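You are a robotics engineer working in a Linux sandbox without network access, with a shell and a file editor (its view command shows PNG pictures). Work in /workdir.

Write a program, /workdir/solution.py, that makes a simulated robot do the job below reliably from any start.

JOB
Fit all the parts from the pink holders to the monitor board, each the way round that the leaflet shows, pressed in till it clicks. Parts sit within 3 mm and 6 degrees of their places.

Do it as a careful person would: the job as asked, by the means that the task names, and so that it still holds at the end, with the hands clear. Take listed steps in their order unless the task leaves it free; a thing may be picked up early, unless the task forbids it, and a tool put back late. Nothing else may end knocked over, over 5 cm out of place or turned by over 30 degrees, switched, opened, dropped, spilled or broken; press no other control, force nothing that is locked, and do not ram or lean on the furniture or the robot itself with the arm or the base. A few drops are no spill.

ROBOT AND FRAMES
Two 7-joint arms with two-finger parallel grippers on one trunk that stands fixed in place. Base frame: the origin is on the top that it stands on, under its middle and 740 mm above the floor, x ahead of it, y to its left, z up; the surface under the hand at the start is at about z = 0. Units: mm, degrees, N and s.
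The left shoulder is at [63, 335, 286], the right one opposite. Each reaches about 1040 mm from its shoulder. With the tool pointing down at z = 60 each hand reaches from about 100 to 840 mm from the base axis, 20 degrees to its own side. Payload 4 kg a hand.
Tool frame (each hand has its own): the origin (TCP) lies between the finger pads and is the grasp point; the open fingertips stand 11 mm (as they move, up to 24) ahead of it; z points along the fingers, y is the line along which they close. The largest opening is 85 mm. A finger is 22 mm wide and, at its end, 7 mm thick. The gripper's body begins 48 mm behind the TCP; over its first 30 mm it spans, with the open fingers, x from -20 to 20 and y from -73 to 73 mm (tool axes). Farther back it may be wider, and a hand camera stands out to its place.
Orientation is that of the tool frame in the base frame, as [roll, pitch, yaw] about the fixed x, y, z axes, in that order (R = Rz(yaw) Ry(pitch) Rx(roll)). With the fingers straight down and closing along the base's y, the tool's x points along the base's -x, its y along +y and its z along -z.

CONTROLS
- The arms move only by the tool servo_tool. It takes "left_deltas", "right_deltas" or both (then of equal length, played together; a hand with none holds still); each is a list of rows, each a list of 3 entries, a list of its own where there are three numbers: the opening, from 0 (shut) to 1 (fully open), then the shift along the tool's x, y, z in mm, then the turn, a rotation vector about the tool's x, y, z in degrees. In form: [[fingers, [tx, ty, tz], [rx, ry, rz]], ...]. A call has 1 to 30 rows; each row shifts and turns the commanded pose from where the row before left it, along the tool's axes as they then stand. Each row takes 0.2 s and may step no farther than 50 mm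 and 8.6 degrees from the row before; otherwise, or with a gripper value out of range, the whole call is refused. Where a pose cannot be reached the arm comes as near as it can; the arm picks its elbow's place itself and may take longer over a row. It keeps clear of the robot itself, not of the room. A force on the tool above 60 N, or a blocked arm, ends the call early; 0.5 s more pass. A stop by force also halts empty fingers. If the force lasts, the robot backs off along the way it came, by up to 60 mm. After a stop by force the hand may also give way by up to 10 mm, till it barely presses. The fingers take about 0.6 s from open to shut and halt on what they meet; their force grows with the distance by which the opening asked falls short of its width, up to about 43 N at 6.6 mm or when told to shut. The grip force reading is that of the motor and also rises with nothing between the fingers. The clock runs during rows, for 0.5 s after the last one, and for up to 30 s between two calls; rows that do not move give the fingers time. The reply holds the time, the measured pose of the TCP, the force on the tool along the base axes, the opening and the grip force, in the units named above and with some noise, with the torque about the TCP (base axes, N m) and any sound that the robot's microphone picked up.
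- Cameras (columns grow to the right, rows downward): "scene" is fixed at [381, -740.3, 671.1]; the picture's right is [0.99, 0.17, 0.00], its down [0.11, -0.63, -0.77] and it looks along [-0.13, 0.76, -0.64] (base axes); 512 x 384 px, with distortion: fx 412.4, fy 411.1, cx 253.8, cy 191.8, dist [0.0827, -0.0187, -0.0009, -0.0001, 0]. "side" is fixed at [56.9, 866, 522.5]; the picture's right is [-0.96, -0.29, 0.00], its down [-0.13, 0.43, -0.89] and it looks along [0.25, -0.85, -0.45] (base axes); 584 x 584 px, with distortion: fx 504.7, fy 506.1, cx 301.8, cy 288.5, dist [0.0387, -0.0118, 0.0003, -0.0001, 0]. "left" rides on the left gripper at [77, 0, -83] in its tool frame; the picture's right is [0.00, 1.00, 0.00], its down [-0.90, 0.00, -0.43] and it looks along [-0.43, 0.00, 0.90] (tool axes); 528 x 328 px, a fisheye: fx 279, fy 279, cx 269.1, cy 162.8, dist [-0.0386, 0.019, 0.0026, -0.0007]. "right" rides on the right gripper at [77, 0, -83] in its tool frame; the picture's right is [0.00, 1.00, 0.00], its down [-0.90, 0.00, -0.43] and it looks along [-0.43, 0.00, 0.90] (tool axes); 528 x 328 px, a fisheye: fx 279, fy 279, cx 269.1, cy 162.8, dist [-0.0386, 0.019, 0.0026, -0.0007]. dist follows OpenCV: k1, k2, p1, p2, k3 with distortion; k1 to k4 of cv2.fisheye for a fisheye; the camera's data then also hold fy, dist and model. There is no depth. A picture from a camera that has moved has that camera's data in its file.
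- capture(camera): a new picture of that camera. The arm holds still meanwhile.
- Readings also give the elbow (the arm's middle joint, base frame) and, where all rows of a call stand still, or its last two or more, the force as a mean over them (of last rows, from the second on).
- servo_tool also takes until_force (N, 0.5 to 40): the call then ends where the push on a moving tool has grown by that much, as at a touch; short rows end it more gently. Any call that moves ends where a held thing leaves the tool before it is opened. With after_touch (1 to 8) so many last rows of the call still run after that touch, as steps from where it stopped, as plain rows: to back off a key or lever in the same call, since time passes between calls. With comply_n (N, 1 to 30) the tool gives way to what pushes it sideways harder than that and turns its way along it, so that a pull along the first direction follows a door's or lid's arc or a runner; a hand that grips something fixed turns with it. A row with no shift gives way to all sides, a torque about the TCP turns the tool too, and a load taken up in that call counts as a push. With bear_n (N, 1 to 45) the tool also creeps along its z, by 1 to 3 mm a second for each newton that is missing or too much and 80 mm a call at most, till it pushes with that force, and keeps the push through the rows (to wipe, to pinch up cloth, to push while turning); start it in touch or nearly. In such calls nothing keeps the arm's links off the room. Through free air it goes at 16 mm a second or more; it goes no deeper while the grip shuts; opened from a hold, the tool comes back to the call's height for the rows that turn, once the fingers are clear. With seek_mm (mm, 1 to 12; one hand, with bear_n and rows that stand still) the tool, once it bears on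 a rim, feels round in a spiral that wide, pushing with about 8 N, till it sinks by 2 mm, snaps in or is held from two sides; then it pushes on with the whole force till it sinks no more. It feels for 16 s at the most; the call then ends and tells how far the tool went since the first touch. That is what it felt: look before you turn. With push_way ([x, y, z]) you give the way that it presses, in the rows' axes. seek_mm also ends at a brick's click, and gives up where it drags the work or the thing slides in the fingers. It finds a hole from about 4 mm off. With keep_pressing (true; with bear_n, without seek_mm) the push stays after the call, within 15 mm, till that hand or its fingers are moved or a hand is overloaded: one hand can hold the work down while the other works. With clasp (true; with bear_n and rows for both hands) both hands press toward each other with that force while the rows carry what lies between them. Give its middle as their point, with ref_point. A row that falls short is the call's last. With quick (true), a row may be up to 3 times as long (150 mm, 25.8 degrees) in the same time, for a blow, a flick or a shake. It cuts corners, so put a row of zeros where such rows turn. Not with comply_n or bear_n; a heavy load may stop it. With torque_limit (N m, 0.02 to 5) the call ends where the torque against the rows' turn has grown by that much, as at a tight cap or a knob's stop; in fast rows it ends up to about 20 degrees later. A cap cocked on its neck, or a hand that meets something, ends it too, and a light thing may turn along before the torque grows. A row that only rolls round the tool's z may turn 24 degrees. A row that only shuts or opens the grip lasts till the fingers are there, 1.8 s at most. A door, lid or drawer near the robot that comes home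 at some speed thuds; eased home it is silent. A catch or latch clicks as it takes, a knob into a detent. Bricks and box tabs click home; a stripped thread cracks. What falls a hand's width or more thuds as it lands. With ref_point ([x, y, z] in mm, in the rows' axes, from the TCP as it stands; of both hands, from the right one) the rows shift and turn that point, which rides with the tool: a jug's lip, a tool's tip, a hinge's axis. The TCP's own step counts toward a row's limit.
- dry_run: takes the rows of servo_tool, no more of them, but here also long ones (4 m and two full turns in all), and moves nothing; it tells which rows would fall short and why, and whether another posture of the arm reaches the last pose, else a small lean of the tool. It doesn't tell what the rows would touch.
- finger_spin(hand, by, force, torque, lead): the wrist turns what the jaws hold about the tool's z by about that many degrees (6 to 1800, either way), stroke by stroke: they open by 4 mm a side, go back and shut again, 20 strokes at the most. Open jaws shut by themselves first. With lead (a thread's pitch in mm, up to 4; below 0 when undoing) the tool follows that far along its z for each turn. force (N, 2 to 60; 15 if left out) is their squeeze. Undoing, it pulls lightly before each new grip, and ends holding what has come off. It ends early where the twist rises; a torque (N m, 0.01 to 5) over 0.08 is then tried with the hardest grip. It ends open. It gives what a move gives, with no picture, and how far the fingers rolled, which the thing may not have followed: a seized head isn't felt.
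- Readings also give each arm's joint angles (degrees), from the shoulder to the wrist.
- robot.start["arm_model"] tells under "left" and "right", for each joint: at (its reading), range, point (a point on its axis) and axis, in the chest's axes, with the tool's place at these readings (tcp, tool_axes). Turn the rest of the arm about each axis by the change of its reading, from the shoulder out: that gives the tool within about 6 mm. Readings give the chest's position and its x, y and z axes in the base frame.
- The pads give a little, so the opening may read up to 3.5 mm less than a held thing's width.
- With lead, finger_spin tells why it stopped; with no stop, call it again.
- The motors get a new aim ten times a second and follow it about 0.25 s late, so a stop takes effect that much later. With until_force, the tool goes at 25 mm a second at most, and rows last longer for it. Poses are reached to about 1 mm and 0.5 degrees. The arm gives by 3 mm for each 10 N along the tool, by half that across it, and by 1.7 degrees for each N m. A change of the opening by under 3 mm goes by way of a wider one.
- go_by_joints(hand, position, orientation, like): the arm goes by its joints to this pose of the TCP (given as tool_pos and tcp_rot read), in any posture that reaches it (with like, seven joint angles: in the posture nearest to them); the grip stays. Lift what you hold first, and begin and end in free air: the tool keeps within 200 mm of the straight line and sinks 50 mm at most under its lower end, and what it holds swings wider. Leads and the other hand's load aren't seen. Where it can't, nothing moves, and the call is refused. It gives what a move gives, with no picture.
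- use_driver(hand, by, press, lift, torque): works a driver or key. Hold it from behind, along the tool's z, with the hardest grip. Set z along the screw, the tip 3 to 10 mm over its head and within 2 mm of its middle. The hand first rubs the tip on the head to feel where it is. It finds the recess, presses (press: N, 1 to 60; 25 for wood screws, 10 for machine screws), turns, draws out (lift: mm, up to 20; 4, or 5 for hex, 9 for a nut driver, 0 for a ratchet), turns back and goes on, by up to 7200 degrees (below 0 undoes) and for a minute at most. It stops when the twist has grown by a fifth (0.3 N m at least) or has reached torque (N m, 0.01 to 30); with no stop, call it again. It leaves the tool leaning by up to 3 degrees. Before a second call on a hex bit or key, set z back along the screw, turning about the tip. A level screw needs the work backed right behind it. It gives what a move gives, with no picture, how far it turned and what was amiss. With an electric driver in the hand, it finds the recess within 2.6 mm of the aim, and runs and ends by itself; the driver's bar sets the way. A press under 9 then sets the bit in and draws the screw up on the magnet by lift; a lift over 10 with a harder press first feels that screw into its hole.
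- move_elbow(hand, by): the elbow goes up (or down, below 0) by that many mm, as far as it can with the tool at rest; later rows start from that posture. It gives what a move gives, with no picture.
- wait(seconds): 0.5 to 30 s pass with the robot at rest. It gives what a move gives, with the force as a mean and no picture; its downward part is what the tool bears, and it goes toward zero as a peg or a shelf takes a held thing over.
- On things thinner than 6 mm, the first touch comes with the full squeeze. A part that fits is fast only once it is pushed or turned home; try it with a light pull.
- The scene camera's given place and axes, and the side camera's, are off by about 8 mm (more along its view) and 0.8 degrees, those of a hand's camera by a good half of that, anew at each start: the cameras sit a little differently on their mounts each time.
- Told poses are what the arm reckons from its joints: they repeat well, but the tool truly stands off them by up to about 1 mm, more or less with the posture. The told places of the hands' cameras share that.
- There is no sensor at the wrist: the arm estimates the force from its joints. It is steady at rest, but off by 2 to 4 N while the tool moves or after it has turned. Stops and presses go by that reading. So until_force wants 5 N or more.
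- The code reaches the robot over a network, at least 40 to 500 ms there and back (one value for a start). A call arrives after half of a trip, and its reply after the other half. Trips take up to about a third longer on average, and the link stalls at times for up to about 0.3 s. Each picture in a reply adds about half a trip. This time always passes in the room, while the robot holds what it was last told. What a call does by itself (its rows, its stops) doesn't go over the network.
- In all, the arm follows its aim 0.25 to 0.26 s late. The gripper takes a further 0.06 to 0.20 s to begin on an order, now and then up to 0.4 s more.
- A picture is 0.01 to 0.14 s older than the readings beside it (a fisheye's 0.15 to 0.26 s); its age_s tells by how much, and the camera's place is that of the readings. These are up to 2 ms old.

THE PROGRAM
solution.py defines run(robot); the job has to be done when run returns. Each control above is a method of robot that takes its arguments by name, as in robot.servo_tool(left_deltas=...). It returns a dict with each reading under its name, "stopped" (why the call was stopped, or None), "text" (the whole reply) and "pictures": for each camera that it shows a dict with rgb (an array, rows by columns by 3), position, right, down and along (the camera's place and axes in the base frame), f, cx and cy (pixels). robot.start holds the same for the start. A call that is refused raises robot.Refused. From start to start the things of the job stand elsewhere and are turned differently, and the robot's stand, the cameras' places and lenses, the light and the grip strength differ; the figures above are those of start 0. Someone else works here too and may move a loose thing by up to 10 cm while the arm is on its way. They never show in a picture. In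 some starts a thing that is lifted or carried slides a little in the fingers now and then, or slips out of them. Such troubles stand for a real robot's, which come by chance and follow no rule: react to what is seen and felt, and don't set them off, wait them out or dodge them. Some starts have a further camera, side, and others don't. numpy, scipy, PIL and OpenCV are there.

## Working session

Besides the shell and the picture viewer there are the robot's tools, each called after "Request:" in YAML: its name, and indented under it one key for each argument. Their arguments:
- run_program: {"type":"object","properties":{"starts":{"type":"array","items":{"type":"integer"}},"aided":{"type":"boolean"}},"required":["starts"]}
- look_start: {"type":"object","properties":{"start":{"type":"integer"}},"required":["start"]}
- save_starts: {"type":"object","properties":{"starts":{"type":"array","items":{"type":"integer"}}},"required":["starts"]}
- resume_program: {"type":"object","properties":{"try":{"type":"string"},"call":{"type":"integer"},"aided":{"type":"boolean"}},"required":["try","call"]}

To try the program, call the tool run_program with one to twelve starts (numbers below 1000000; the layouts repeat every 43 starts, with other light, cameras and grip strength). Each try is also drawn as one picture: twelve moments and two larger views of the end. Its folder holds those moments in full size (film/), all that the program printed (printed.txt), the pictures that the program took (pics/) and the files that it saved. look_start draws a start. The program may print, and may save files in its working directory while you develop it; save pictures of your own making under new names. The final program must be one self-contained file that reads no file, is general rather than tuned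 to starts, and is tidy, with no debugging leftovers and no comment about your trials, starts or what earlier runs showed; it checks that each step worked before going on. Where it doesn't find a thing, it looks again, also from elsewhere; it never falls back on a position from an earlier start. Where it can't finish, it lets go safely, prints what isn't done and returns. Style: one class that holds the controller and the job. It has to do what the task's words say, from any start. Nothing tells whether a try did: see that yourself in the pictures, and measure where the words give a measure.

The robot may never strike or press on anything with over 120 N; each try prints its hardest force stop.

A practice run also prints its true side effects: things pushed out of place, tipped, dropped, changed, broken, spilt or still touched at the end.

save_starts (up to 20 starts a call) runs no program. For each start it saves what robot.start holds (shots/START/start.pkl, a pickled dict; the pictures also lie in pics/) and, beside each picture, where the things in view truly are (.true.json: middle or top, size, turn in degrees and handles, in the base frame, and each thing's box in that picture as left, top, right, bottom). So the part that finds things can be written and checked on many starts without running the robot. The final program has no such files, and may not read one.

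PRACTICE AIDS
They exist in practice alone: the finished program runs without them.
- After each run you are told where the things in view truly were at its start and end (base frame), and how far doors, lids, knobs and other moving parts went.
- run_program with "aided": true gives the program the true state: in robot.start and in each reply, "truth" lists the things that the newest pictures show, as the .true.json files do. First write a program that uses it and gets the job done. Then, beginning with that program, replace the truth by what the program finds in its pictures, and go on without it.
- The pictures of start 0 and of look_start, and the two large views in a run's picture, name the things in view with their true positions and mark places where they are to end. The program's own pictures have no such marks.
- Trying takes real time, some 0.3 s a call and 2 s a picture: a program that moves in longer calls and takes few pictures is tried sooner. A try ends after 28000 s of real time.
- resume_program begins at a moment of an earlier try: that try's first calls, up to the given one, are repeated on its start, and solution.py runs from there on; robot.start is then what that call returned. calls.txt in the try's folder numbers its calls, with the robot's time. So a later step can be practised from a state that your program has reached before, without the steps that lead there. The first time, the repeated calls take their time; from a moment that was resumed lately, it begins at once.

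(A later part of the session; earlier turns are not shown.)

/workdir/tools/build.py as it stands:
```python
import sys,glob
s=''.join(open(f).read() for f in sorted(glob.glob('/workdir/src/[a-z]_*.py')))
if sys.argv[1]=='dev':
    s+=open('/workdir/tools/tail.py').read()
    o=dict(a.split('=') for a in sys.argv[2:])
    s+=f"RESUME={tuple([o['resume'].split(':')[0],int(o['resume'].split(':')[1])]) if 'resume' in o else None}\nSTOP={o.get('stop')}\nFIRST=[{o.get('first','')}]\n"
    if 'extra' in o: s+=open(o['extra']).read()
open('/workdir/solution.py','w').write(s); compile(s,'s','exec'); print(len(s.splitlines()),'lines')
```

```bash
cd /workdir && python3 tools/build.py final && sed -n 1,380p solution.py
```

```text
1995 lines
"""Fits the fourteen parts to the monitor board, in the leaflet's order and the way round it shows.

The hand cameras are calibrated on the board's sockets. Each part is found by its colours, its pose is
fitted with a solid model, and one grip is planned that suits both where it lies and where it goes.
Lengths are in mm and angles in degrees; a pose is a 4 x 4 matrix.
"""
import heapq
import itertools
import math
from functools import lru_cache
from types import SimpleNamespace

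import cv2
import numpy as np
from scipy import ndimage
from scipy.optimize import least_squares
from scipy.spatial import ConvexHull
from scipy.spatial.transform import Rotation

# Material: colour in full light, darkest shade as a share of it, gloss.
MATERIALS = {
    'table': ((140, 172, 190), 0.35, 0),
    'pink': ((208, 170, 184), 0.3, 0),
    'board': ((36, 66, 46), 0.3, 14),
    'grey': ((150, 160, 168), 0.15, 0),
    'white': ((216, 228, 226), 0.4, 8),
    'silver': ((205, 224, 233), 0.35, 8),
    'black': ((42, 46, 50), 0.15, 10),
    'red': ((195, 45, 42), 0.15, 18),
    'yellow': ((230, 200, 24), 0.15, 15),
    'orange': ((223, 122, 50), 0.15, 12),
    'green': ((62, 162, 86), 0.3, 12),
    'teal': ((16, 72, 54), 0.3, 15),
    'blue': ((42, 95, 210), 0.15, 15),
    'purple': ((72, 38, 120), 0.35, 15),
    'copper': ((225, 135, 80), 0.3, 25),
    'gold': ((215, 190, 95), 0.4, 25),
}
NAMES = list(MATERIALS)
TABLE, PINK, BOARD, WHITE, SILVER = (NAMES.index(name) for name in ('table', 'pink', 'board', 'white', 'silver'))


def box(material, x, y, width, depth, bottom, top):
    return material, (x - width / 2, y - depth / 2, bottom), (x + width / 2, y + depth / 2, top), False


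def disc(material, x, y, radius, bottom, top):
    return material, (x - radius, y - radius, bottom), (x + radius, y + radius, top), True


def headers(*pins):
    """The black pin blocks under a module, each given by its middle and its length."""
    return [solid for x, length in pins
            for solid in (box('black', x, 0, length, 5, 0, 7), box('black', x, 0, length + 3, 8, 7, 9))]


def fuse(colour):
    return [box(colour, 0, 0, 18.5, 4, 7, 19)] + [box('silver', x, 0, 5.4, 0.8, 0, 7) for x in (-4.7, 4.7)]


def plug(colour, poles):
    places = (np.arange(poles) - (poles - 1) / 2) * 5
    return ([box(colour, 0, 0, poles * 5 + 2.8, 12, 7.4, 22.3), box(colour, 0, 0, poles * 5 - 1.5, 6, 0, 7.4)]
            + [disc('silver', x, 0, 1.7, 22.3, 22.5) for x in places]
            + [box('black', x, y, 2.8, 0.1, 9.7, 13.5) for x in places for y in (-6.05, 6.05)])


# A part's origin lies between the tips of its pins; seated, its axes are the board's.
SHAPES = {
    'card': [box('white', 0, 0, 33.6, 7.6, 27.6, 36.3), box('board', 0, 0, 33, 1.6, 7.2, 27.6),
             box('red', -11.1, 0, 7.7, 7.4, 36.3, 36.5), box('gold', -6, 0, 15, 1.4, 0, 7.2),
             box('gold', 10.5, 0, 7, 1.4, 0, 7.2)],
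    'display': [box('teal', 0, 0, 79.6, 35.6, 9.1, 10.7), box('black', 0, -1.4, 70.6, 24.6, 10.7, 18.6),
                box('blue', 0, -1.4, 64.2, 16.2, 18.6, 18.7), box('yellow', 30, 14.6, 9.8, 5.1, 10.7, 15.6),
                *headers((-26.5, 13), (29, 8))],
    'controller': [box('purple', 0, 0, 51.7, 27.5, 9, 10.6), box('silver', -20, 8.4, 10.5, 7.7, 10.6, 17.6),
                   box('black', 0, 0, 8.4, 7.8, 10.6, 12), box('white', 19.7, -9, 5, 5.4, 10.6, 14.2),
                   *headers((-12.5, 13), (15, 8))],
    'knob': [disc('silver', 0, 0, 9.8, 0, 16.4), disc('black', 0, 0, 3.2, -0.1, 0)],
    'buzzer': [disc('black', 0, 0, 11.2, 7.4, 20.5), disc('white', 0, 0, 5.3, 20.5, 20.6),
               disc('black', 0, 0, 1.4, 20.6, 20.7),
               box('silver', -6.4, 0, 1.9, 1.9, 0, 7.4), box('silver', 6.4, 0, 1.9, 1.9, 0, 7.4)],
    'clock': [box('red', 0, 0, 33.5, 37.5, 9, 10.7), disc('black', 0, 7.8, 10.5, 10.7, 14.3),
              disc('silver', 0, 7.8, 9.9, 14.3, 16.2), box('black', 0, -11, 9.6, 7.4, 10.7, 12),
              *headers((-7, 10), (10, 5))],
    'relay': [box('blue', 0, 0, 22.5, 15.1, 7.6, 32.4), box('white', -8.1, 0, 4.4, 13.4, 32.4, 32.6),
              box('copper', -6.1, 0, 1.3, 6.3, 0, 7.6), box('copper', 4.9, 0, 6.2, 1.3, 0, 7.6)],
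    'red fuse': fuse('red'),
    'yellow fuse': fuse('yellow'),
    'orange plug': plug('orange', 2),
    'green plug': plug('green', 4),
    'board': [box('grey', 0, 0, 244, 164, 0, 4), box('board', 0, 0, 230, 150, 14, 15.6),
              box('silver', 6, 44, 14, 14, 15.6, 24.6), disc('silver', 6, 44, 3, 24.6, 37)]
    + [box(*socket, 15.6, 24.6) for socket in (
        ('grey', -60.3, 44, 71, 10), ('grey', 46, 44, 21.1, 8), ('grey', 89.2, 42, 29.7, 10),
        ('grey', -72.25, -4, 43, 10), ('grey', 4.25, 6, 32.4, 6.5), ('grey', 4.25, -22, 32.4, 6.5),
        ('grey', 4.25, -50, 32.4, 6.5), ('grey', 54.7, 0, 19.6, 11.1), ('grey', 54.7, -42, 19.6, 11.1),
        ('red', 93, 0, 21, 7.45), ('yellow', 93, -42, 21, 7.45), ('green', -88, -50, 23.7, 11.4),
        ('orange', -48, -50, 13.6, 11.4))],
    'wide holder': [box('pink', 0, 0, 152, 256, 0, 5)] + [box('pink', *socket, 5, 14) for socket in (
        (0, 95, 75, 14), (-24, 30, 46, 14), (50, 30, 17, 15), (-40, -30, 36, 10), (40, -30, 23, 15),
        (-38, -94, 24, 11), (40, -94, 24, 11))],
    'short holder': [box('pink', 0, 0, 152, 256, 0, 5)] + [box('pink', *socket, 5, 14) for socket in (
        (-40, 90, 33, 14), (40, 90, 36, 10), (-40, 28, 23, 15), (40, 28, 36, 10), (-40, -30, 24, 11),
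        (40, -30, 27, 15))],
    'sheet': [box('white', 0, 148.5, 420, 297, -1, 0)],
    # The rest is room to keep out of, margins included.
    'unseen': [box('white', 970, 0, 1000, 2000, 0, 280), box('white', 0, 0, 2000, 2000, 0, 150)],
    'leaflet': [box('white', 0, 146, 436, 322, -200, 7)],
    'stand': [disc('grey', 0, 0, 68, 0, 115), disc('grey', -15, 0, 50, 0, 300), disc('grey', -15, 0, 40, 0, 2000),
              disc('grey', 60, 332, 55, 0, 400), disc('grey', 60, -332, 55, 0, 400)],
    'bench': [box('white', 0, 440, 2000, 110, 0, 2000), box('white', 720, 120, 560, 540, 0, 52),
              box('white', 750, 275, 500, 220, 0, 275)],
}
# The leaflet's order, with each part's seat in the board's frame.
STEPS = [('card', (3.9, 6.1, 17.6)), ('card', (3.9, -21.9, 17.6)), ('card', (3.9, -49.9, 17.6)),
         ('display', (-60, 44, 17.6)), ('controller', (-71.7, -3.7, 17.6)),
         ('clock', (90, 42, 17.6)), ('buzzer', (46, 44, 17.6)), ('knob', (6, 44, 25.4)),
         ('relay', (54.5, 0, 17.6)), ('relay', (54.5, -42, 17.6)),
         ('red fuse', (93, 0, 17.6)), ('yellow fuse', (93, -42, 17.6)),
         ('orange plug', (-48, -50, 17.6)), ('green plug', (-88.4, -50, 17.6))]
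KINDS = [kind for kind, _ in STEPS]
LEAFLET_SLOPE = 63
ROUND = 'knob', 'buzzer'
EITHER_WAY = 'buzzer', 'red fuse', 'yellow fuse', 'orange plug', 'green plug'
FLAT = 'display', 'controller', 'clock'
TOP_HEAVY = 'card', 'red fuse', 'yellow fuse'
APT_TO_LEAN = *FLAT, 'relay', 'orange plug', 'green plug'
PIN_LENGTH = 7
SOCKET_TOPS = np.float32([14, 24.6])


# ---------------------------------------------------------------- geometry

def pose(shift=(0, 0, 0), turn=(0, 0, 0)):
    matrix = np.eye(4)
    matrix[:3, :3] = Rotation.from_rotvec(turn, degrees=True).as_matrix()
    matrix[:3, 3] = shift
    return matrix


def yawed(angle, shift=(0, 0, 0)):
    return pose(shift, (0, 0, angle))


def apply(matrix, points):
    """Moves points by one pose or by a stack of poses."""
    moved = np.asarray(points) @ np.swapaxes(matrix[..., :3, :3], -1, -2)
    return moved + (matrix[..., None, :3, 3] if np.ndim(points) > 1 else matrix[..., :3, 3])


def inverse(matrix):
    return np.linalg.inv(matrix)


def unit(vectors):
    return vectors / (np.linalg.norm(vectors, axis=-1, keepdims=True) + 1e-12)


def rotation_of(matrix):
    return Rotation.from_matrix(matrix[:3, :3]).as_rotvec(degrees=True)


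def angle_between(first, second):
    return float(np.linalg.norm(rotation_of(inverse(first) @ second)))


def sphere(count):
    """Directions spread evenly over the sphere."""
    index = np.arange(count)
    z = 1 - (2 * index + 1) / count
    return np.c_[np.sqrt(1 - z * z) * np.cos(2.39996 * index), np.sqrt(1 - z * z) * np.sin(2.39996 * index), z]


def spaced(low, high, step, least=1):
    count = max(least, round((high - low) / step))
    return low + (np.arange(count) + 0.5) * (high - low) / count


def body(solids):
    materials, low, high, rounded = zip(*solids)
    low, high = np.array(low, float), np.array(high, float)
    size = high.max(0) - low.min(0)
    return SimpleNamespace(solids=solids, material=np.array([NAMES.index(name) for name in materials]), low=low,
                           high=high, rounded=rounded, centre=low.min(0) + size / 2, size=size,
                           area=np.sort(size)[1:].prod())


@lru_cache(None)
def model(kind):
    return body(SHAPES[kind])


def cast(shape, origin, rays):
    """Distance along each ray to the shape (inf where it misses) and the face met: 3 * solid + axis."""
    rays = np.where(np.abs(rays) < 1e-7, 1e-7, rays).astype(np.float32)
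    origin = np.broadcast_to(origin, rays.shape).astype(np.float32)
    best, face = np.full(len(rays), np.inf, np.float32), np.full(len(rays), -1)
    for index, (low, high, rounded) in enumerate(zip(shape.low, shape.high, shape.rounded)):
        first, second = (np.float32(low) - origin).T / rays.T, (np.float32(high) - origin).T / rays.T
        near, far = np.minimum(first, second), np.maximum(first, second)
        if rounded:
            offset = origin[:, :2] - np.float32(low + high)[:2] / 2
            flat = (rays[:, :2] ** 2).sum(1)
            middle = -(offset * rays[:, :2]).sum(1) / flat
            inside = ((high[0] - low[0]) / 2) ** 2 - ((offset + middle[:, None] * rays[:, :2]) ** 2).sum(1)
            half = np.where(inside > 0, np.sqrt(np.abs(inside) / flat), -1)
            near[:2], far[:2] = middle - half, middle + half
        entry, leave = near.max(0), far.min(0)
        hit = (entry < leave) & (leave > 0) & (entry < best)
        best[hit], face[hit] = entry[hit], 3 * index + near[:, hit].argmax(0)
    return best, face


def shell(solids, step):
    """Points all over the faces and edges of some solids."""
    found = []
    for _, low, high, rounded in solids:
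        size = np.subtract(high, low)
        grid = np.array(list(itertools.product(*[np.linspace(-1, 1, math.ceil(side / step) + 1) for side in size])))
        grid = grid[np.abs(grid).max(1) == 1]
        if rounded:
            grid[:, :2] = unit(grid[:, :2]) * np.abs(grid[:, :2]).max(1, keepdims=True)
        found.append(low + (grid + 1) * size / 2)
    return np.vstack(found)


def skin(shape, step):
    """Points on the outer surface of a shape, with their normals, areas and materials."""
    rows = []
    for low, high, rounded, material in zip(shape.low, shape.high, shape.rounded, shape.material):
        middle, size = (low + high) / 2, high - low
        for axis, end in itertools.product((2,) if rounded else range(3), (0, 1)):
            spans = [spaced(low[k], high[k], step, 1 + (size[k] > 2)) if k != axis else [(low, high)[end][k]]
                     for k in range(3)]
            points = list(itertools.product(*spans))
            area = size.prod() / size[axis] / len(points)
            rows += [(*point, *np.eye(3)[axis] * (2 * end - 1), area, material) for point in points
                     if not rounded or math.dist(point[:2], middle[:2]) < size[0] / 2]
        if rounded:
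            places = list(itertools.product(spaced(0, 2 * np.pi, 2 * step / size[0], 6), spaced(low[2], high[2], step)))
            for angle, z in places:
                normal = np.array([math.cos(angle), math.sin(angle), 0])
                rows.append((*(middle + normal * size[0] / 2)[:2], z, *normal,
                             np.pi * size[0] * size[2] / len(places), material))
    rows = np.array(rows, np.float32)
    outside = cast(shape, rows[:, :3] + 0.02 * rows[:, 3:6], rows[:, 3:6])[0] > 0.25
    rows = rows[outside & (rows[:, 6] > 0.05 * step ** 2)]
    return SimpleNamespace(points=rows[:, :3], normals=rows[:, 3:6], area=rows[:, 6], material=rows[:, 7].astype(int))


def outline(shape, eye, step):
    """Points on the edges of a shape seen from the eye, hidden ones included, with their directions."""
    rows = []
    for low, high, rounded in zip(shape.low, shape.high, shape.rounded):
        middle, size = (low + high) / 2, high - low
        if rounded:
            facing = math.atan2(*(eye - middle)[1::-1])
            grazing = math.acos(min(1, size[0] / 2 / math.dist(eye[:2], middle[:2])))
            places = [(angle, z, False) for angle in spaced(0, 2 * np.pi, 2 * step / size[0], 6)
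                      for z in (low[2], high[2])]
            places += [(facing + side, z, True) for side in (grazing, -grazing) for z in spaced(low[2], high[2], step)]
            for angle, z, upright in places:
                c, s = math.cos(angle), math.sin(angle)
                rows.append((middle[0] + c * size[0] / 2, middle[1] + s * size[0] / 2, z,
                             *((0, 0, 1) if upright else (-s, c, 0))))
            continue
        for axis in np.flatnonzero(size > 2.5):
            spans = [spaced(low[k] + 0.8, high[k] - 0.8, step) if k == axis else (low[k], high[k]) for k in range(3)]
            rows += [(*point, *np.eye(3)[axis]) for point in itertools.product(*spans)]
    rows = np.array(rows)
    return rows[:, :3], rows[:, 3:]


# ---------------------------------------------------------------- arms and hands

SIDES = {'left': 1, 'right': -1}
OTHER = {'left': 'right', 'right': 'left'}
UPPER_ARM, FOREARM, HAND = 420.8, 314.4, 309.5
JOINT_SIGNS = {'left': np.array([-1, 1, 1, 1, 1, 1, 1]), 'right': np.array([1, 1, -1, 1, -1, 1, -1])}
JOINT_LIMITS = np.array([[-175, 175], [-126, 126], [-175, 175], [2, 145], [-175, 175], [-117, 117], [-175, 175]])
FULL_OPENING = 85
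CAMERA = np.array([77, 0, -83])
CAMERA_AXIS = np.array([-0.43, 0, 0.903])
DOWN = pose(turn=(0, 180, 0))
HAND_BODY = [disc('black', 0, 0, 39, -140, -48), box('black', 84, 0, 44, 36, -119, -75),
             box('black', 20, 0, 130, 94, -155, -135), disc('white', 0, 0, 47, -310, -155)]


def shoulder(hand):
    return np.array([60, 332 * SIDES[hand], 285.7])


def tip(opening):
    """How far the fingertips stand ahead of the TCP."""
    return math.sqrt(57.5 ** 2 - (opening / 2 - 5.7) ** 2) - 33


def facing(point, yaw, pitch, distance):
    """The tool pose, turned so from pointing down, at which the camera looks straight at a point."""
    turn = yawed(yaw) @ pose(turn=(0, pitch, 0)) @ DOWN
    return pose(point - apply(turn, CAMERA + distance * CAMERA_AXIS)) @ turn


def finger_solids(opening):
    """The two pads, their backs, and the links that carry them."""
    half, end = opening / 2, tip(opening)
    return [box('black', 0, side * (half + inner + thick / 2), width, thick, end - back, end - front)
            for inner, thick, width, back, front in (
                (0, 7.5, 22, 38, 0), (7.5, 6.5, 15, 38, 6.5), (0, 30, 36, 58, 36), (-3, 74 - half, 40, 100, 54))
            for side in (-1, 1)]


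@lru_cache(None)
def hand_points(opening, step):
    """Points all over a hand in its tool frame, closest together on the fingers."""
    fingers = finger_solids(opening)
    return np.vstack([shell(fingers[:4], step), shell(fingers[4:] + HAND_BODY[:2], step + 6), shell(HAND_BODY[2:], 25)])


@lru_cache(None)
def pad_points(opening):
    return shell(finger_solids(opening)[:2], 4)


def arm_at(hand, joints):
    """For rows of joint angles, the tool's poses and points along the middle of the arm."""
    angles = np.atleast_2d(joints) * JOINT_SIGNS[hand]
    upper = Rotation.from_euler('ZYZ', angles[:, :3], degrees=True)
    lower = upper * Rotation.from_euler('Y', angles[:, 3:4], degrees=True)
    last = lower * Rotation.from_euler('ZYZ', angles[:, 4:] + (0, 0, 180), degrees=True)
    elbow = shoulder(hand) + upper.apply((0, 0, UPPER_ARM))
    wrist = elbow + lower.apply((0, 0, FOREARM))
    tools = np.tile(np.eye(4), (len(angles), 1, 1))
    tools[:, :3, :3], tools[:, :3, 3] = last.as_matrix(), wrist + last.apply((0, 0, HAND))
    return tools, elbow[:, None] + np.linspace(0, 1, 9)[:, None] * (wrist - elbow)[:, None]


def postures(hand, tool):
    """The joint angles that put a hand at a pose, and how awkward each set is, the easiest first."""
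    wrist = tool[:3, 3] - HAND * tool[:3, 2]
    span, axis = math.dist(wrist, shoulder(hand)), unit(wrist - shoulder(hand))
    if not 200 < span < UPPER_ARM + FOREARM - 15 or abs(axis[2]) > 0.999:
        return np.zeros((0, 7)), np.zeros(0)
    along = (span ** 2 + UPPER_ARM ** 2 - FOREARM ** 2) / (2 * span)
    up, swivel = unit((0, 0, 1) - axis * axis[2]), np.radians(np.arange(-75, 76, 7.5))[:, None]
    radial = np.cos(swivel) * up + np.sin(swivel) * np.cross(axis, up)
    elbows = shoulder(hand) + along * axis + math.sqrt(UPPER_ARM ** 2 - along ** 2) * radial
    upper, lower = unit(elbows - shoulder(hand)), unit(wrist - elbows)
    hinge = unit(np.cross(upper, lower))

    def three_joints(turns):
        return np.c_[np.arctan2(turns[:, 1, 2], turns[:, 0, 2]), np.arccos(np.clip(turns[:, 2, 2], -1, 1)),
                     np.arctan2(turns[:, 2, 1], -turns[:, 2, 0])]

    angles = np.degrees(np.c_[
        three_joints(np.stack([np.cross(hinge, upper), hinge, upper], 2)), np.arccos((upper * lower).sum(1)),
        three_joints(np.stack([np.cross(hinge, lower), hinge, lower], 1) @ tool[:3, :3] * (-1, -1, 1))])
    angles = np.vstack([angles, angles * (1, -1, 1, 1, 1, 1, 1) + (180, 0, 180, 0, 0, 0, 0)])
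    angles = np.vstack([angles, angles * (1, 1, 1, 1, 1, -1, 1) + (0, 0, 0, 0, 180, 0, 180)])
    angles = (angles * JOINT_SIGNS[hand] + 180) % 360 - 180
    margin = np.minimum(angles - JOINT_LIMITS[:, 0], JOINT_LIMITS[:, 1] - angles)
    costs = (np.tile(swivel[:, 0] / 0.8, 4) ** 2 + (np.maximum(0, 1 - margin / 20) ** 2).sum(1) * 2
             + ((angles[:, [0, 2, 4]] / 130) ** 2).sum(1) + np.maximum(0, 1 - np.abs(angles[:, 5]) / 15)
             + np.maximum(0, 2.5 - angles[:, 3] / 25) ** 2)
    beside_other_arm = np.linalg.norm((np.linspace(tool[:3, 3], wrist, 7)[1:] - shoulder(OTHER[hand]))[:, :2], axis=1)
    costs += max(0, 25 - beside_other_arm.min() / 5) ** 2 * (tool[2, 3] < 300)
    order = [index for index in np.argsort(costs) if margin[index].min() > 3]
    return angles[order], costs[order]


# ---------------------------------------------------------------- pictures

def project(view, points):
    local = (points - view.pose[:3, 3]) @ view.pose[:3, :3]
    radius = np.hypot(local[..., 0], local[..., 1]) + 1e-9
    angle = np.arctan2(radius, local[..., 2])
    bent = angle * np.polyval([*view.dist[::-1], 1], angle * angle)
    return local[..., :2] * (bent / radius)[..., None] * view.focal + view.centre
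```

```bash
cd /workdir && sed -n 380,760p solution.py
```

```text
def rays_of(view, pixels):
    offset = (pixels - view.centre) / view.focal
    bent = np.linalg.norm(offset, axis=-1, keepdims=True) + 1e-9
    angle = bent
    for _ in range(4):
        angle = bent / np.polyval([*view.dist[::-1], 1], angle * angle)
    return np.concatenate([offset / bent * np.sin(angle), np.cos(angle)], -1) @ view.pose[:3, :3].T


def sample(image, pixels, order=cv2.INTER_LINEAR):
    """The image's values at a 2D array of pixel positions; zero outside."""
    return cv2.remap(image, pixels.astype(np.float32), None, order)


def first_met(view, rays, things):
    """How far each ray goes till it meets the camera's own fingers or a (shape, pose) thing, and what material."""
    nearest, material = np.full(len(rays), np.inf), np.zeros(len(rays), int)
    for shape, place in [view.fingers, *things]:
        eye, local = apply(inverse(place), view.pose[:3, 3]), rays @ place[:3, :3]
        passing = np.linalg.norm(np.cross(local, shape.centre - eye), axis=1)
        chosen = np.flatnonzero(passing < np.linalg.norm(shape.size) / 2)
        if len(chosen):
            distance, face = cast(shape, eye, local[chosen])
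            nearer = distance < nearest[chosen]
            nearest[chosen[nearer]], material[chosen[nearer]] = distance[nearer], shape.material[face[nearer] // 3]
    return nearest, material


def colour_bins(rgb):
    """Sorts colours by brightness and by two colour differences, most finely near grey."""
    root = np.sqrt(np.clip(rgb, 0, 290) + 6)
    level = root.mean(-1)
    tint = np.clip(24 + 7.5 * np.arcsinh(np.diff(root) / level[..., None] / 0.15), 0, 47).astype(int)
    return (level.astype(int) * 48 + tint[..., 0]) * 48 + tint[..., 1]


@lru_cache(None)
def densities():
    """For each material, how likely each colour bin is under the room's light and shade."""
    random, count, rows = np.random.default_rng(0), 60000, []
    for colour, darkest, gloss in MATERIALS.values():
        lit = colour * random.uniform(darkest, 1.25, (count, 1)) * random.normal(1, 0.02 + gloss / 800, (count, 3))
        bins = colour_bins(lit + random.exponential(1, (count, 1)) * gloss + random.normal(0, 2, (count, 3)))
        counts = np.bincount(bins, minlength=18 * 48 * 48).reshape(18, 48, 48)
        rows.append(ndimage.gaussian_filter(counts / count, 0.7).ravel())
    return np.array(rows, np.float32)


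def belief(own, other):
    """From -1 (surely the other density's colour) to 1 (surely its own)."""
    return (own - other) / (own + other + 2e-5)


def tints(rgb):
    """The logs of red and of blue over green, and the brightness, of a picture's well-lit pixels."""
    pixels = cv2.blur(np.float32(rgb), (3, 3))[::3, ::3].reshape(-1, 3) + 1
    pixels = pixels[(pixels[:, 1] > 55) & (pixels.max(1) < 250)]
    return np.log(pixels[:, ::2] / pixels[:, 1:2]), pixels[:, 1]


def table_tint(rgb):
    """The table's tint in a wide view: the bluest of the common pale ones."""
    counts = ndimage.gaussian_filter(np.histogram2d(*tints(rgb)[0].T, 80, [(-0.4, 0.4)] * 2)[0], 1)
    peaks = np.argwhere((counts == ndimage.maximum_filter(counts, 7)) & (counts > 0.15 * counts.max()))
    return peaks[np.argmax(peaks @ (-1, 1))] * 0.01 - 0.395


def table_colour(rgb, tint):
    """The colour of the lit table in a picture, or None where too little of it shows."""
    own, brightness = tints(rgb)
    chosen = np.abs(own - tint).max(1) < 0.04
    if chosen.sum() < 500:
        return None
    return np.exp(np.insert(np.median(own[chosen], 0), 1, 0)) * np.percentile(brightness[chosen], 70)


# ---------------------------------------------------------------- fitting a model's edges

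LEVEL = 5, 5, 0.01, 0.01, 0.01, 10


def find_edges(view, shape, place, reach, things=(), step=1.5):
    """Looks across each visible edge of the placed shape, up to reach pixels, for the edge in the picture.

    Gives the edges' points, their offsets in pixels, the offsets' change per mm of shift, and their strengths.
    """
    eye = view.pose[:3, 3]
    local_eye = apply(inverse(place), eye)
    points, along = outline(shape, local_eye, step)
    points, along = apply(place, points), along @ place[:3, :3].T
    pixels = project(view, points)
    tangent = project(view, points + 0.1 * along) - pixels
    across = unit(tangent[:, ::-1] * [1, -1])
    distance = np.linalg.norm(points - eye, axis=1)
    rays = rays_of(view, pixels[:, None] + np.array([-2.2, -0.4, 0.4, 2.2])[:, None] * across[:, None]).reshape(-1, 3)
    face = cast(shape, local_eye, rays @ place[:3, :3])[1].reshape(-1, 4)
    material = np.where(face < 0, -1, shape.material[face // 3])
    keep = cast(shape, local_eye, unit(points - eye) @ place[:3, :3])[0] > distance - 0.08
    crease = (face[:, 1] % 3 != face[:, 2] % 3) & (face[:, 0] == face[:, 1]) & (face[:, 2] == face[:, 3])
    keep &= (material[:, 1] != material[:, 2]) | crease
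    keep &= first_met(view, rays, things)[0].reshape(-1, 4).min(1) > distance - 2
    keep &= np.linalg.norm(tangent, axis=1) * distance > 0.03 * view.focal[0]
    keep &= (pixels > 6).all(1) & (pixels < np.array(view.rgb.shape[1::-1]) - 7).all(1)
    points, pixels, across, material = points[keep], pixels[keep], across[keep], material[keep]
    if not len(points):
        return points, np.zeros(0), points, np.zeros(0)
    steps = np.arange(-reach - 0.75, reach + 0.76, 0.25)
    profile = sample(view.smooth, pixels[:, None] + steps[:, None] * across[:, None], cv2.INTER_CUBIC)
    change = profile[:, 4:] - profile[:, :-4]
    strength = np.linalg.norm(change, axis=2)
    colours = np.sqrt([colour for colour, _, _ in MATERIALS.values()])
    expected = unit(colours[material[:, 2]] - colours[material[:, 1]])
    known = (material[:, 1:3] >= 0).all(1) & (material[:, 1] != material[:, 2])
    known &= (material[:, 1:3] != SILVER).all(1)
    strength *= np.where(known[:, None], np.clip((unit(change) * expected[:, None]).sum(2) + 0.5, 0.1, 1), 1)
    steps, rows = steps[2:-2], np.arange(len(points))
    peaks = (strength[:, 1:-1] >= strength[:, :-2]) & (strength[:, 1:-1] >= strength[:, 2:])
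    best = 1 + (strength[:, 1:-1] * peaks * (1 - 0.5 * (steps[1:-1] / reach) ** 2)).argmax(1)
    before, peak, after = (strength[rows, best + k] for k in (-1, 0, 1))
    offset = steps[best] + 0.125 * np.clip((before - after) / (before - 2 * peak + after - 1e-9), -1, 1)
    slope = np.stack([((project(view, points + 0.1 * axis) - pixels) * across).sum(1) * 10 for axis in np.eye(3)], 1)
    return points, offset, slope, np.clip(peak * peaks[rows, best - 1] / 0.7 - 0.2, 0, 1)


def robust_solve(matrix, wanted, weight, scale, spread, so_far):
    """Least squares that shrugs off rows beyond the scale; so_far + result is held near zero by the spread."""
    result, prior = np.zeros(len(spread)), 1 / np.asarray(spread, float) ** 2
    for _ in range(8):
        weighted = matrix.T * weight / (1 + ((matrix @ result - wanted) / scale) ** 2)
        result = np.linalg.solve(weighted @ matrix + np.diag(prior), weighted @ wanted - prior * so_far)
    return result


def fit_edges(views, shape, place, spread, reaches=(2.5, 2, 1.5), things=(), step=1.5, axes=np.eye(3)):
    """Refines a pose, and tells what share of the model's edges then lies on edges of the pictures.

    The spread says how far the pose may shift along and turn about the axes. With several views each may
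    be a little out of place, as the arm's true pose depends on its posture.
    """
    frame = np.kron(np.eye(2), axes)
    spread = np.r_[spread, np.full(3 * len(views), 0.25 if len(views) > 1 else 1e-3)]
    total, share = np.zeros(len(spread)), 0.0
    for reach in reaches:
        pivot, rows, wanted, weight = apply(place, shape.centre), [], [], []
        for index, view in enumerate(views):
            own = slice(6 + 3 * index, 9 + 3 * index)
            points, offset, slope, strength = find_edges(view, shape, pose(total[own]) @ place, reach, things, step)
            rows.append(np.c_[np.c_[slope, np.radians(np.cross(points - pivot, slope))] @ frame,
                              np.zeros((len(points), 3 * len(views)))])
            rows[-1][:, own] = slope
            wanted.append(offset)
            weight.append(strength)
        rows, wanted, weight = np.vstack(rows), np.concatenate(wanted), np.concatenate(weight)
        change = robust_solve(rows, wanted, weight, reach / 3, spread, total)
        total += change
        place = pose(pivot + axes @ change[:3], axes @ change[3:6]) @ pose(-pivot) @ place
        share = (weight * np.exp(-((rows @ change - wanted) / 0.7) ** 2)).sum() / (len(weight) + 10)
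    return place, share


# ---------------------------------------------------------------- searching for a part's pose

@lru_cache(None)
def surface(kind, step):
    """A part's surface points, and from which of 300 directions no other bit of the part hides each."""
    shape = model(kind)
    result = skin(shape, step * math.sqrt(shape.area) / 20)
    result.directions = sphere(300).astype(np.float32)
    rays = result.directions[:, None] + np.zeros_like(result.normals)
    rays += result.normals * np.maximum(0, 0.1 - (rays * result.normals).sum(2, keepdims=True))
    origins = (result.points + 0.05 * result.normals + np.zeros_like(rays)).reshape(-1, 3)
    result.shown = np.isinf(cast(shape, origins, rays.reshape(-1, 3))[0]).reshape(300, -1) * result.area
    return result


def beliefs(view, points, materials, things):
    """For a grid of points, the belief that each material shows there and not what is known to lie behind.

    The table's layer stands for the holders too. Also tells which of the points the view can see.
    """
    offsets, pixels = points - view.pose[:3, 3], project(view, points)
    met = first_met(view, unit(offsets).reshape(-1, 3), things)
    nearest, behind = (found.reshape(points.shape[:2]) for found in met)
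    seen = sample(np.ones(view.rgb.shape[:2], np.float32), pixels) > 0.99
    seen &= ndimage.minimum_filter(nearest, 3) > np.linalg.norm(offsets, axis=2) - 3
    bins, density = colour_bins(sample(view.rgb, pixels, cv2.INTER_CUBIC)), densities()
    bare = background = density[list({TABLE, PINK} - materials)].max(0)[bins]
    for shift in ((0, 0), (0, 2), (0, -2), (2, 0), (-2, 0)):
        background = np.maximum(background, density[np.roll(behind, shift, (0, 1)), bins])
    layers = np.zeros((len(NAMES), *bins.shape), np.float32)
    layers[TABLE] = seen & (belief(bare, density[WHITE][bins]) > 0.6)
    for index in materials:
        others = density[list(materials - {index})].sum(0)
        layers[index] = seen * belief(density[index][bins], np.maximum(background, 0.3 * others[bins]))
    return layers, seen


def make_patch(view, kind, place, things):
    """The beliefs in a part's materials over a square cut from a view, looking straight at a place."""
    shape, eye = model(kind), view.pose[:3, 3]
    along, scale = unit(place - eye), math.dist(place, eye) / view.focal[0]
    right = unit(np.cross(view.pose[:3, 1], along))
    axes = np.array([right, np.cross(along, right), along])
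    half = int((np.linalg.norm(shape.size) / 2 + 16) / scale)
    grid = np.dstack(np.meshgrid(*[np.arange(-half, half + 1)] * 2))
    layers, seen = beliefs(view, place + scale * grid @ axes[:2], set(shape.material), things)
    lens = np.array([[view.focal[0], 0, half], [0, view.focal[0], half], [0, 0, 1]])
    return SimpleNamespace(eye=eye, lens=lens @ np.c_[axes, -axes @ eye], layers=layers - np.float32(0.15) * seen)


def colour_scores(patches, kind, places, step):
    """For each pose, over how much of the part its colours agree with the patches, less where they don't."""
    shape, points = model(kind), surface(kind, step)
    corners = np.c_[points.points, np.ones(len(points.points))].T.astype(np.float32)
    shiny = points.material == SILVER
    score = np.zeros(len(places))
    for patch in patches:
        size = patch.layers.shape[1]
        toward = unit(np.einsum('ni,nij->nj', patch.eye - apply(places, shape.centre), places[:, :3, :3]))
        toward = toward.astype(np.float32)
        weight = np.maximum(0, toward @ points.normals.T) * points.shown[(toward @ points.directions.T).argmax(1)]
        weight[:, shiny] *= np.clip(2 * places[:, 2, :3] @ points.normals[shiny].T, 0.1, 1)
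        u, v, depth = np.swapaxes((patch.lens @ places).astype(np.float32), 0, 1) @ corners
        v = np.clip(v / depth, 0, size - 1) + (points.material * size).astype(np.float32)
        score += (weight * cv2.remap(patch.layers.reshape(-1, size), u / depth, v, cv2.INTER_LINEAR)).sum(1)
    return score / len(patches) / shape.area


def climb(score, places, pivot, spread, rounds, axes=np.eye(3), count=30):
    """Improves each pose by random trials that narrow round the best of them."""
    random = np.random.default_rng(0)
    for width in np.geomspace(1, 0.2, rounds):
        twists = random.normal(size=(len(places) * count, 6)) * spread * width @ np.kron(np.eye(2), axes).T
        twists[::count] = 0
        trials = np.repeat(places, count, 0)
        centres = apply(trials, pivot)
        trials[:, :3, :3] = Rotation.from_rotvec(twists[:, 3:], degrees=True).as_matrix() @ trials[:, :3, :3]
        trials[:, :3, 3] = centres + twists[:, :3] - trials[:, :3, :3] @ pivot
        scores = score(trials).reshape(-1, count)
        places = trials[np.arange(len(places)) * count + scores.argmax(1)]
    return places, scores.max(1)


def distinct(kind, places, scores, count):
    """The best few poses that look clearly different."""
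    places, chosen = places[np.argsort(-scores)], []
    while len(places) and len(chosen) < count:
        chosen.append(places[0])
        agreeing = (places[:, :3, :3] * places[0, :3, :3]).sum(1)
        along = 1 if kind in ROUND else np.abs(agreeing[:, 0]) if kind in EITHER_WAY else agreeing[:, 0]
        places = places[np.minimum(agreeing[:, 2], along) < 0.92]
    return np.array(chosen)


def turns_with(ups):
    """Orientations that point each of these directions of a part up, at every 15 degrees about the vertical."""
    angles = [(spin, -math.atan2(math.hypot(x, y), z), -math.atan2(y, x))
              for x, y, z in ups for spin in np.arange(24) * np.pi / 12]
    turns = np.tile(np.eye(4), (len(angles), 1, 1))
    turns[:, :3, :3] = Rotation.from_euler('ZYZ', angles).as_matrix()
    return turns


@lru_cache(None)
def hull(kind):
    points = shell(SHAPES[kind], 6)
    return points[ConvexHull(points).vertices]


@lru_cache(None)
def resting_turns(kind):
    """The orientations in which a part can rest on a flat surface."""
    planes, centre, ups = ConvexHull(hull(kind)).equations, model(kind).centre, [np.array([0, 0, 1])]
    for normal, offset in zip(planes[:, :3], planes[:, 3]):
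        foot = centre - (normal @ centre + offset) * normal
        if (planes @ [*foot, 1]).max() < 0.3 and (ups @ -normal).max() < 0.99:
            ups.append(-normal)
    return turns_with(ups)


def lowest(kind, places):
    return (places[..., 2, :3] @ hull(kind).T).min(-1) + places[..., 2, 3]


def search_pose(views, kind, near, floors, things, leaning):
    """The part that best explains the views near a place, whichever way up; a good fit has a quality near 1.

    It rests at one of the heights given as floors or, where leaning is allowed, anyhow between them.
    """
    shape = model(kind)
    patches = [make_patch(view, kind, near, things) for view in views]

    def scorer(step, slack):
        def score(trials):
            low = lowest(kind, trials)
            astray = np.maximum(0, np.maximum(min(floors) - low, low - max(floors)) - slack)
            return colour_scores(patches, kind, trials, step) - 0.03 * astray
        return score

    def refined(place, spread, bonus):
        place, share = fit_edges(views, shape, place, spread, things=things)
        return SimpleNamespace(kind=kind, place=place, quality=fine(place[None])[0] + share + bonus, edges=share)

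    coarse, fine = scorer(3.2, 4), scorer(1.2, 1)
    places = resting_turns(kind).copy()
    places[:, :2, 3] = near[:2] - places[:, :2, :3] @ shape.centre
    places[:, 2, 3] = -lowest(kind, places)
    shifts = np.array([pose(shift) for shift in itertools.product(*[np.linspace(-9, 9, 5)] * 2, floors)])
    scores = np.array([coarse(shift @ places) for shift in shifts])
    places = distinct(kind, shifts[scores.argmax(0)] @ places, scores.max(0), 30)
    places, scores = climb(coarse, places, shape.centre, (2, 2, 0, 0, 0, 7), 4)
    places, scores = climb(fine, distinct(kind, places, scores, 10), shape.centre, (1.3, 1.3, 0, 0, 0, 3), 7)
    finalists = [(place, LEVEL, 0.06) for place in distinct(kind, places, scores, 5)]
    if leaning:
        centre, places = apply(places[scores.argmax()], shape.centre), turns_with(sphere(110))
        places[:, :3, 3] = centre - places[:, :3, :3] @ shape.centre
        places = np.vstack([distinct(kind, places, coarse(places), 30), [place for place, _, _ in finalists]])
        places, scores = climb(coarse, places, shape.centre, (2, 2, 2, 7, 7, 7), 6)
        places, scores = climb(fine, distinct(kind, places, scores, 6), shape.centre, (0.8, 0.8, 0.8, 4, 4, 4), 8)
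        places = [*distinct(kind, places, scores, 4), finalists[0][0]]
        finalists += [(place, (5, 5, 5, 15, 15, 15), 0) for place in places]
    results = [refined(*finalist) for finalist in finalists]
    best = np.argmax([part.quality for part in results])
    for angle in (0, 180):
        twin = results[best].place @ pose(shape.centre) @ yawed(angle) @ pose(-shape.centre)
        places, scores = climb(fine, np.array([twin] * 3), shape.centre, (2, 2, 0, 0, 0, 1), 6)
        results.append(refined(places[scores.argmax()], *finalists[best][1:]))
    return max(results, key=lambda part: part.quality)


def track(views, kind, place, spread, things, axes=np.eye(3)):
    """The part that best explains the views close to a pose where it is expected."""
    shape, middle = model(kind), apply(place, model(kind).centre)
    patches = [make_patch(view, kind, middle, things) for view in views]

    def score(trials):
        turns = Rotation.from_matrix(trials[:, :3, :3] @ place[:3, :3].T).as_rotvec(degrees=True)
        astray = np.c_[(apply(trials, shape.centre) - middle) @ axes, turns @ axes] / np.maximum(spread, 0.5)
        return colour_scores(patches, kind, trials, 1.2) - 0.008 * (astray ** 2).sum(1)

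    found, scores = climb(score, np.array([place] * 3), shape.centre, spread, 7, axes)
    results = []
    for start, bonus in ((place, 0.08), (found[scores.argmax()], 0)):
        fitted, share = fit_edges(views, shape, start, spread, (3, 2, 1.5), things, axes=axes)
        quality = score(fitted[None])[0] + share + bonus
        results.append(SimpleNamespace(kind=kind, place=fitted, quality=quality, edges=share))
    return max(results, key=lambda part: part.quality)


def pin_spin(views, place):
    """How far a buzzer at about this pose is turned about its axis, by the bright tips of its pins."""
    angles, steps = np.radians(np.arange(180)), np.arange(-64, 65) / 4
    pins = 6.4 * np.c_[np.cos(angles), np.sin(angles)]
    shifts = np.array(list(itertools.product(np.arange(-20, 21) / 4, repeat=2)))[:, None]
    plane, support = np.dstack([*np.meshgrid(steps, steps), np.full((len(steps),) * 2, 0.5)]), 0
    ring = cv2.circle(np.zeros((19, 19), np.uint8), (9, 9), 9, 1)
    for view in views:
        grey = sample(view.smooth.mean(2), project(view, apply(place, plane)), cv2.INTER_CUBIC)
        grey = cv2.GaussianBlur(grey, (0, 0), 1.5)
        spots = np.maximum(0.01, grey - ndimage.percentile_filter(grey, 75, footprint=ring))
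        first, second = (np.sqrt(np.abs(sample(spots, 4 * (shifts + side * pins - steps[0])))) for side in (1, -1))
        support = support + (first * second * np.exp(-(shifts ** 2).sum(2) / 60)).max(0)
    return float(ndimage.gaussian_filter1d(support, 2, mode='wrap').argmax())


# ---------------------------------------------------------------- maps of the bench

MAP_CORNER, MAP_SIZE = np.array([-150, -750]), np.array([950, 1500])


def height_map(things):
    """The height of the highest thing over each square mm of the bench."""
    heights = np.zeros(MAP_SIZE, np.float32)
    for shape, place in things:
        for solid in shape.solids:
            corners = apply(place, list(itertools.product(*zip(*solid[1:3]))))[:, :2] - MAP_CORNER
            low, high = (np.clip(end, 0, MAP_SIZE).astype(int) for end in (corners.min(0), corners.max(0) + 1))
            area = heights[low[0]:high[0], low[1]:high[1]]
            cells = np.indices(area.shape).reshape(2, -1).T + low + MAP_CORNER + 0.5
```

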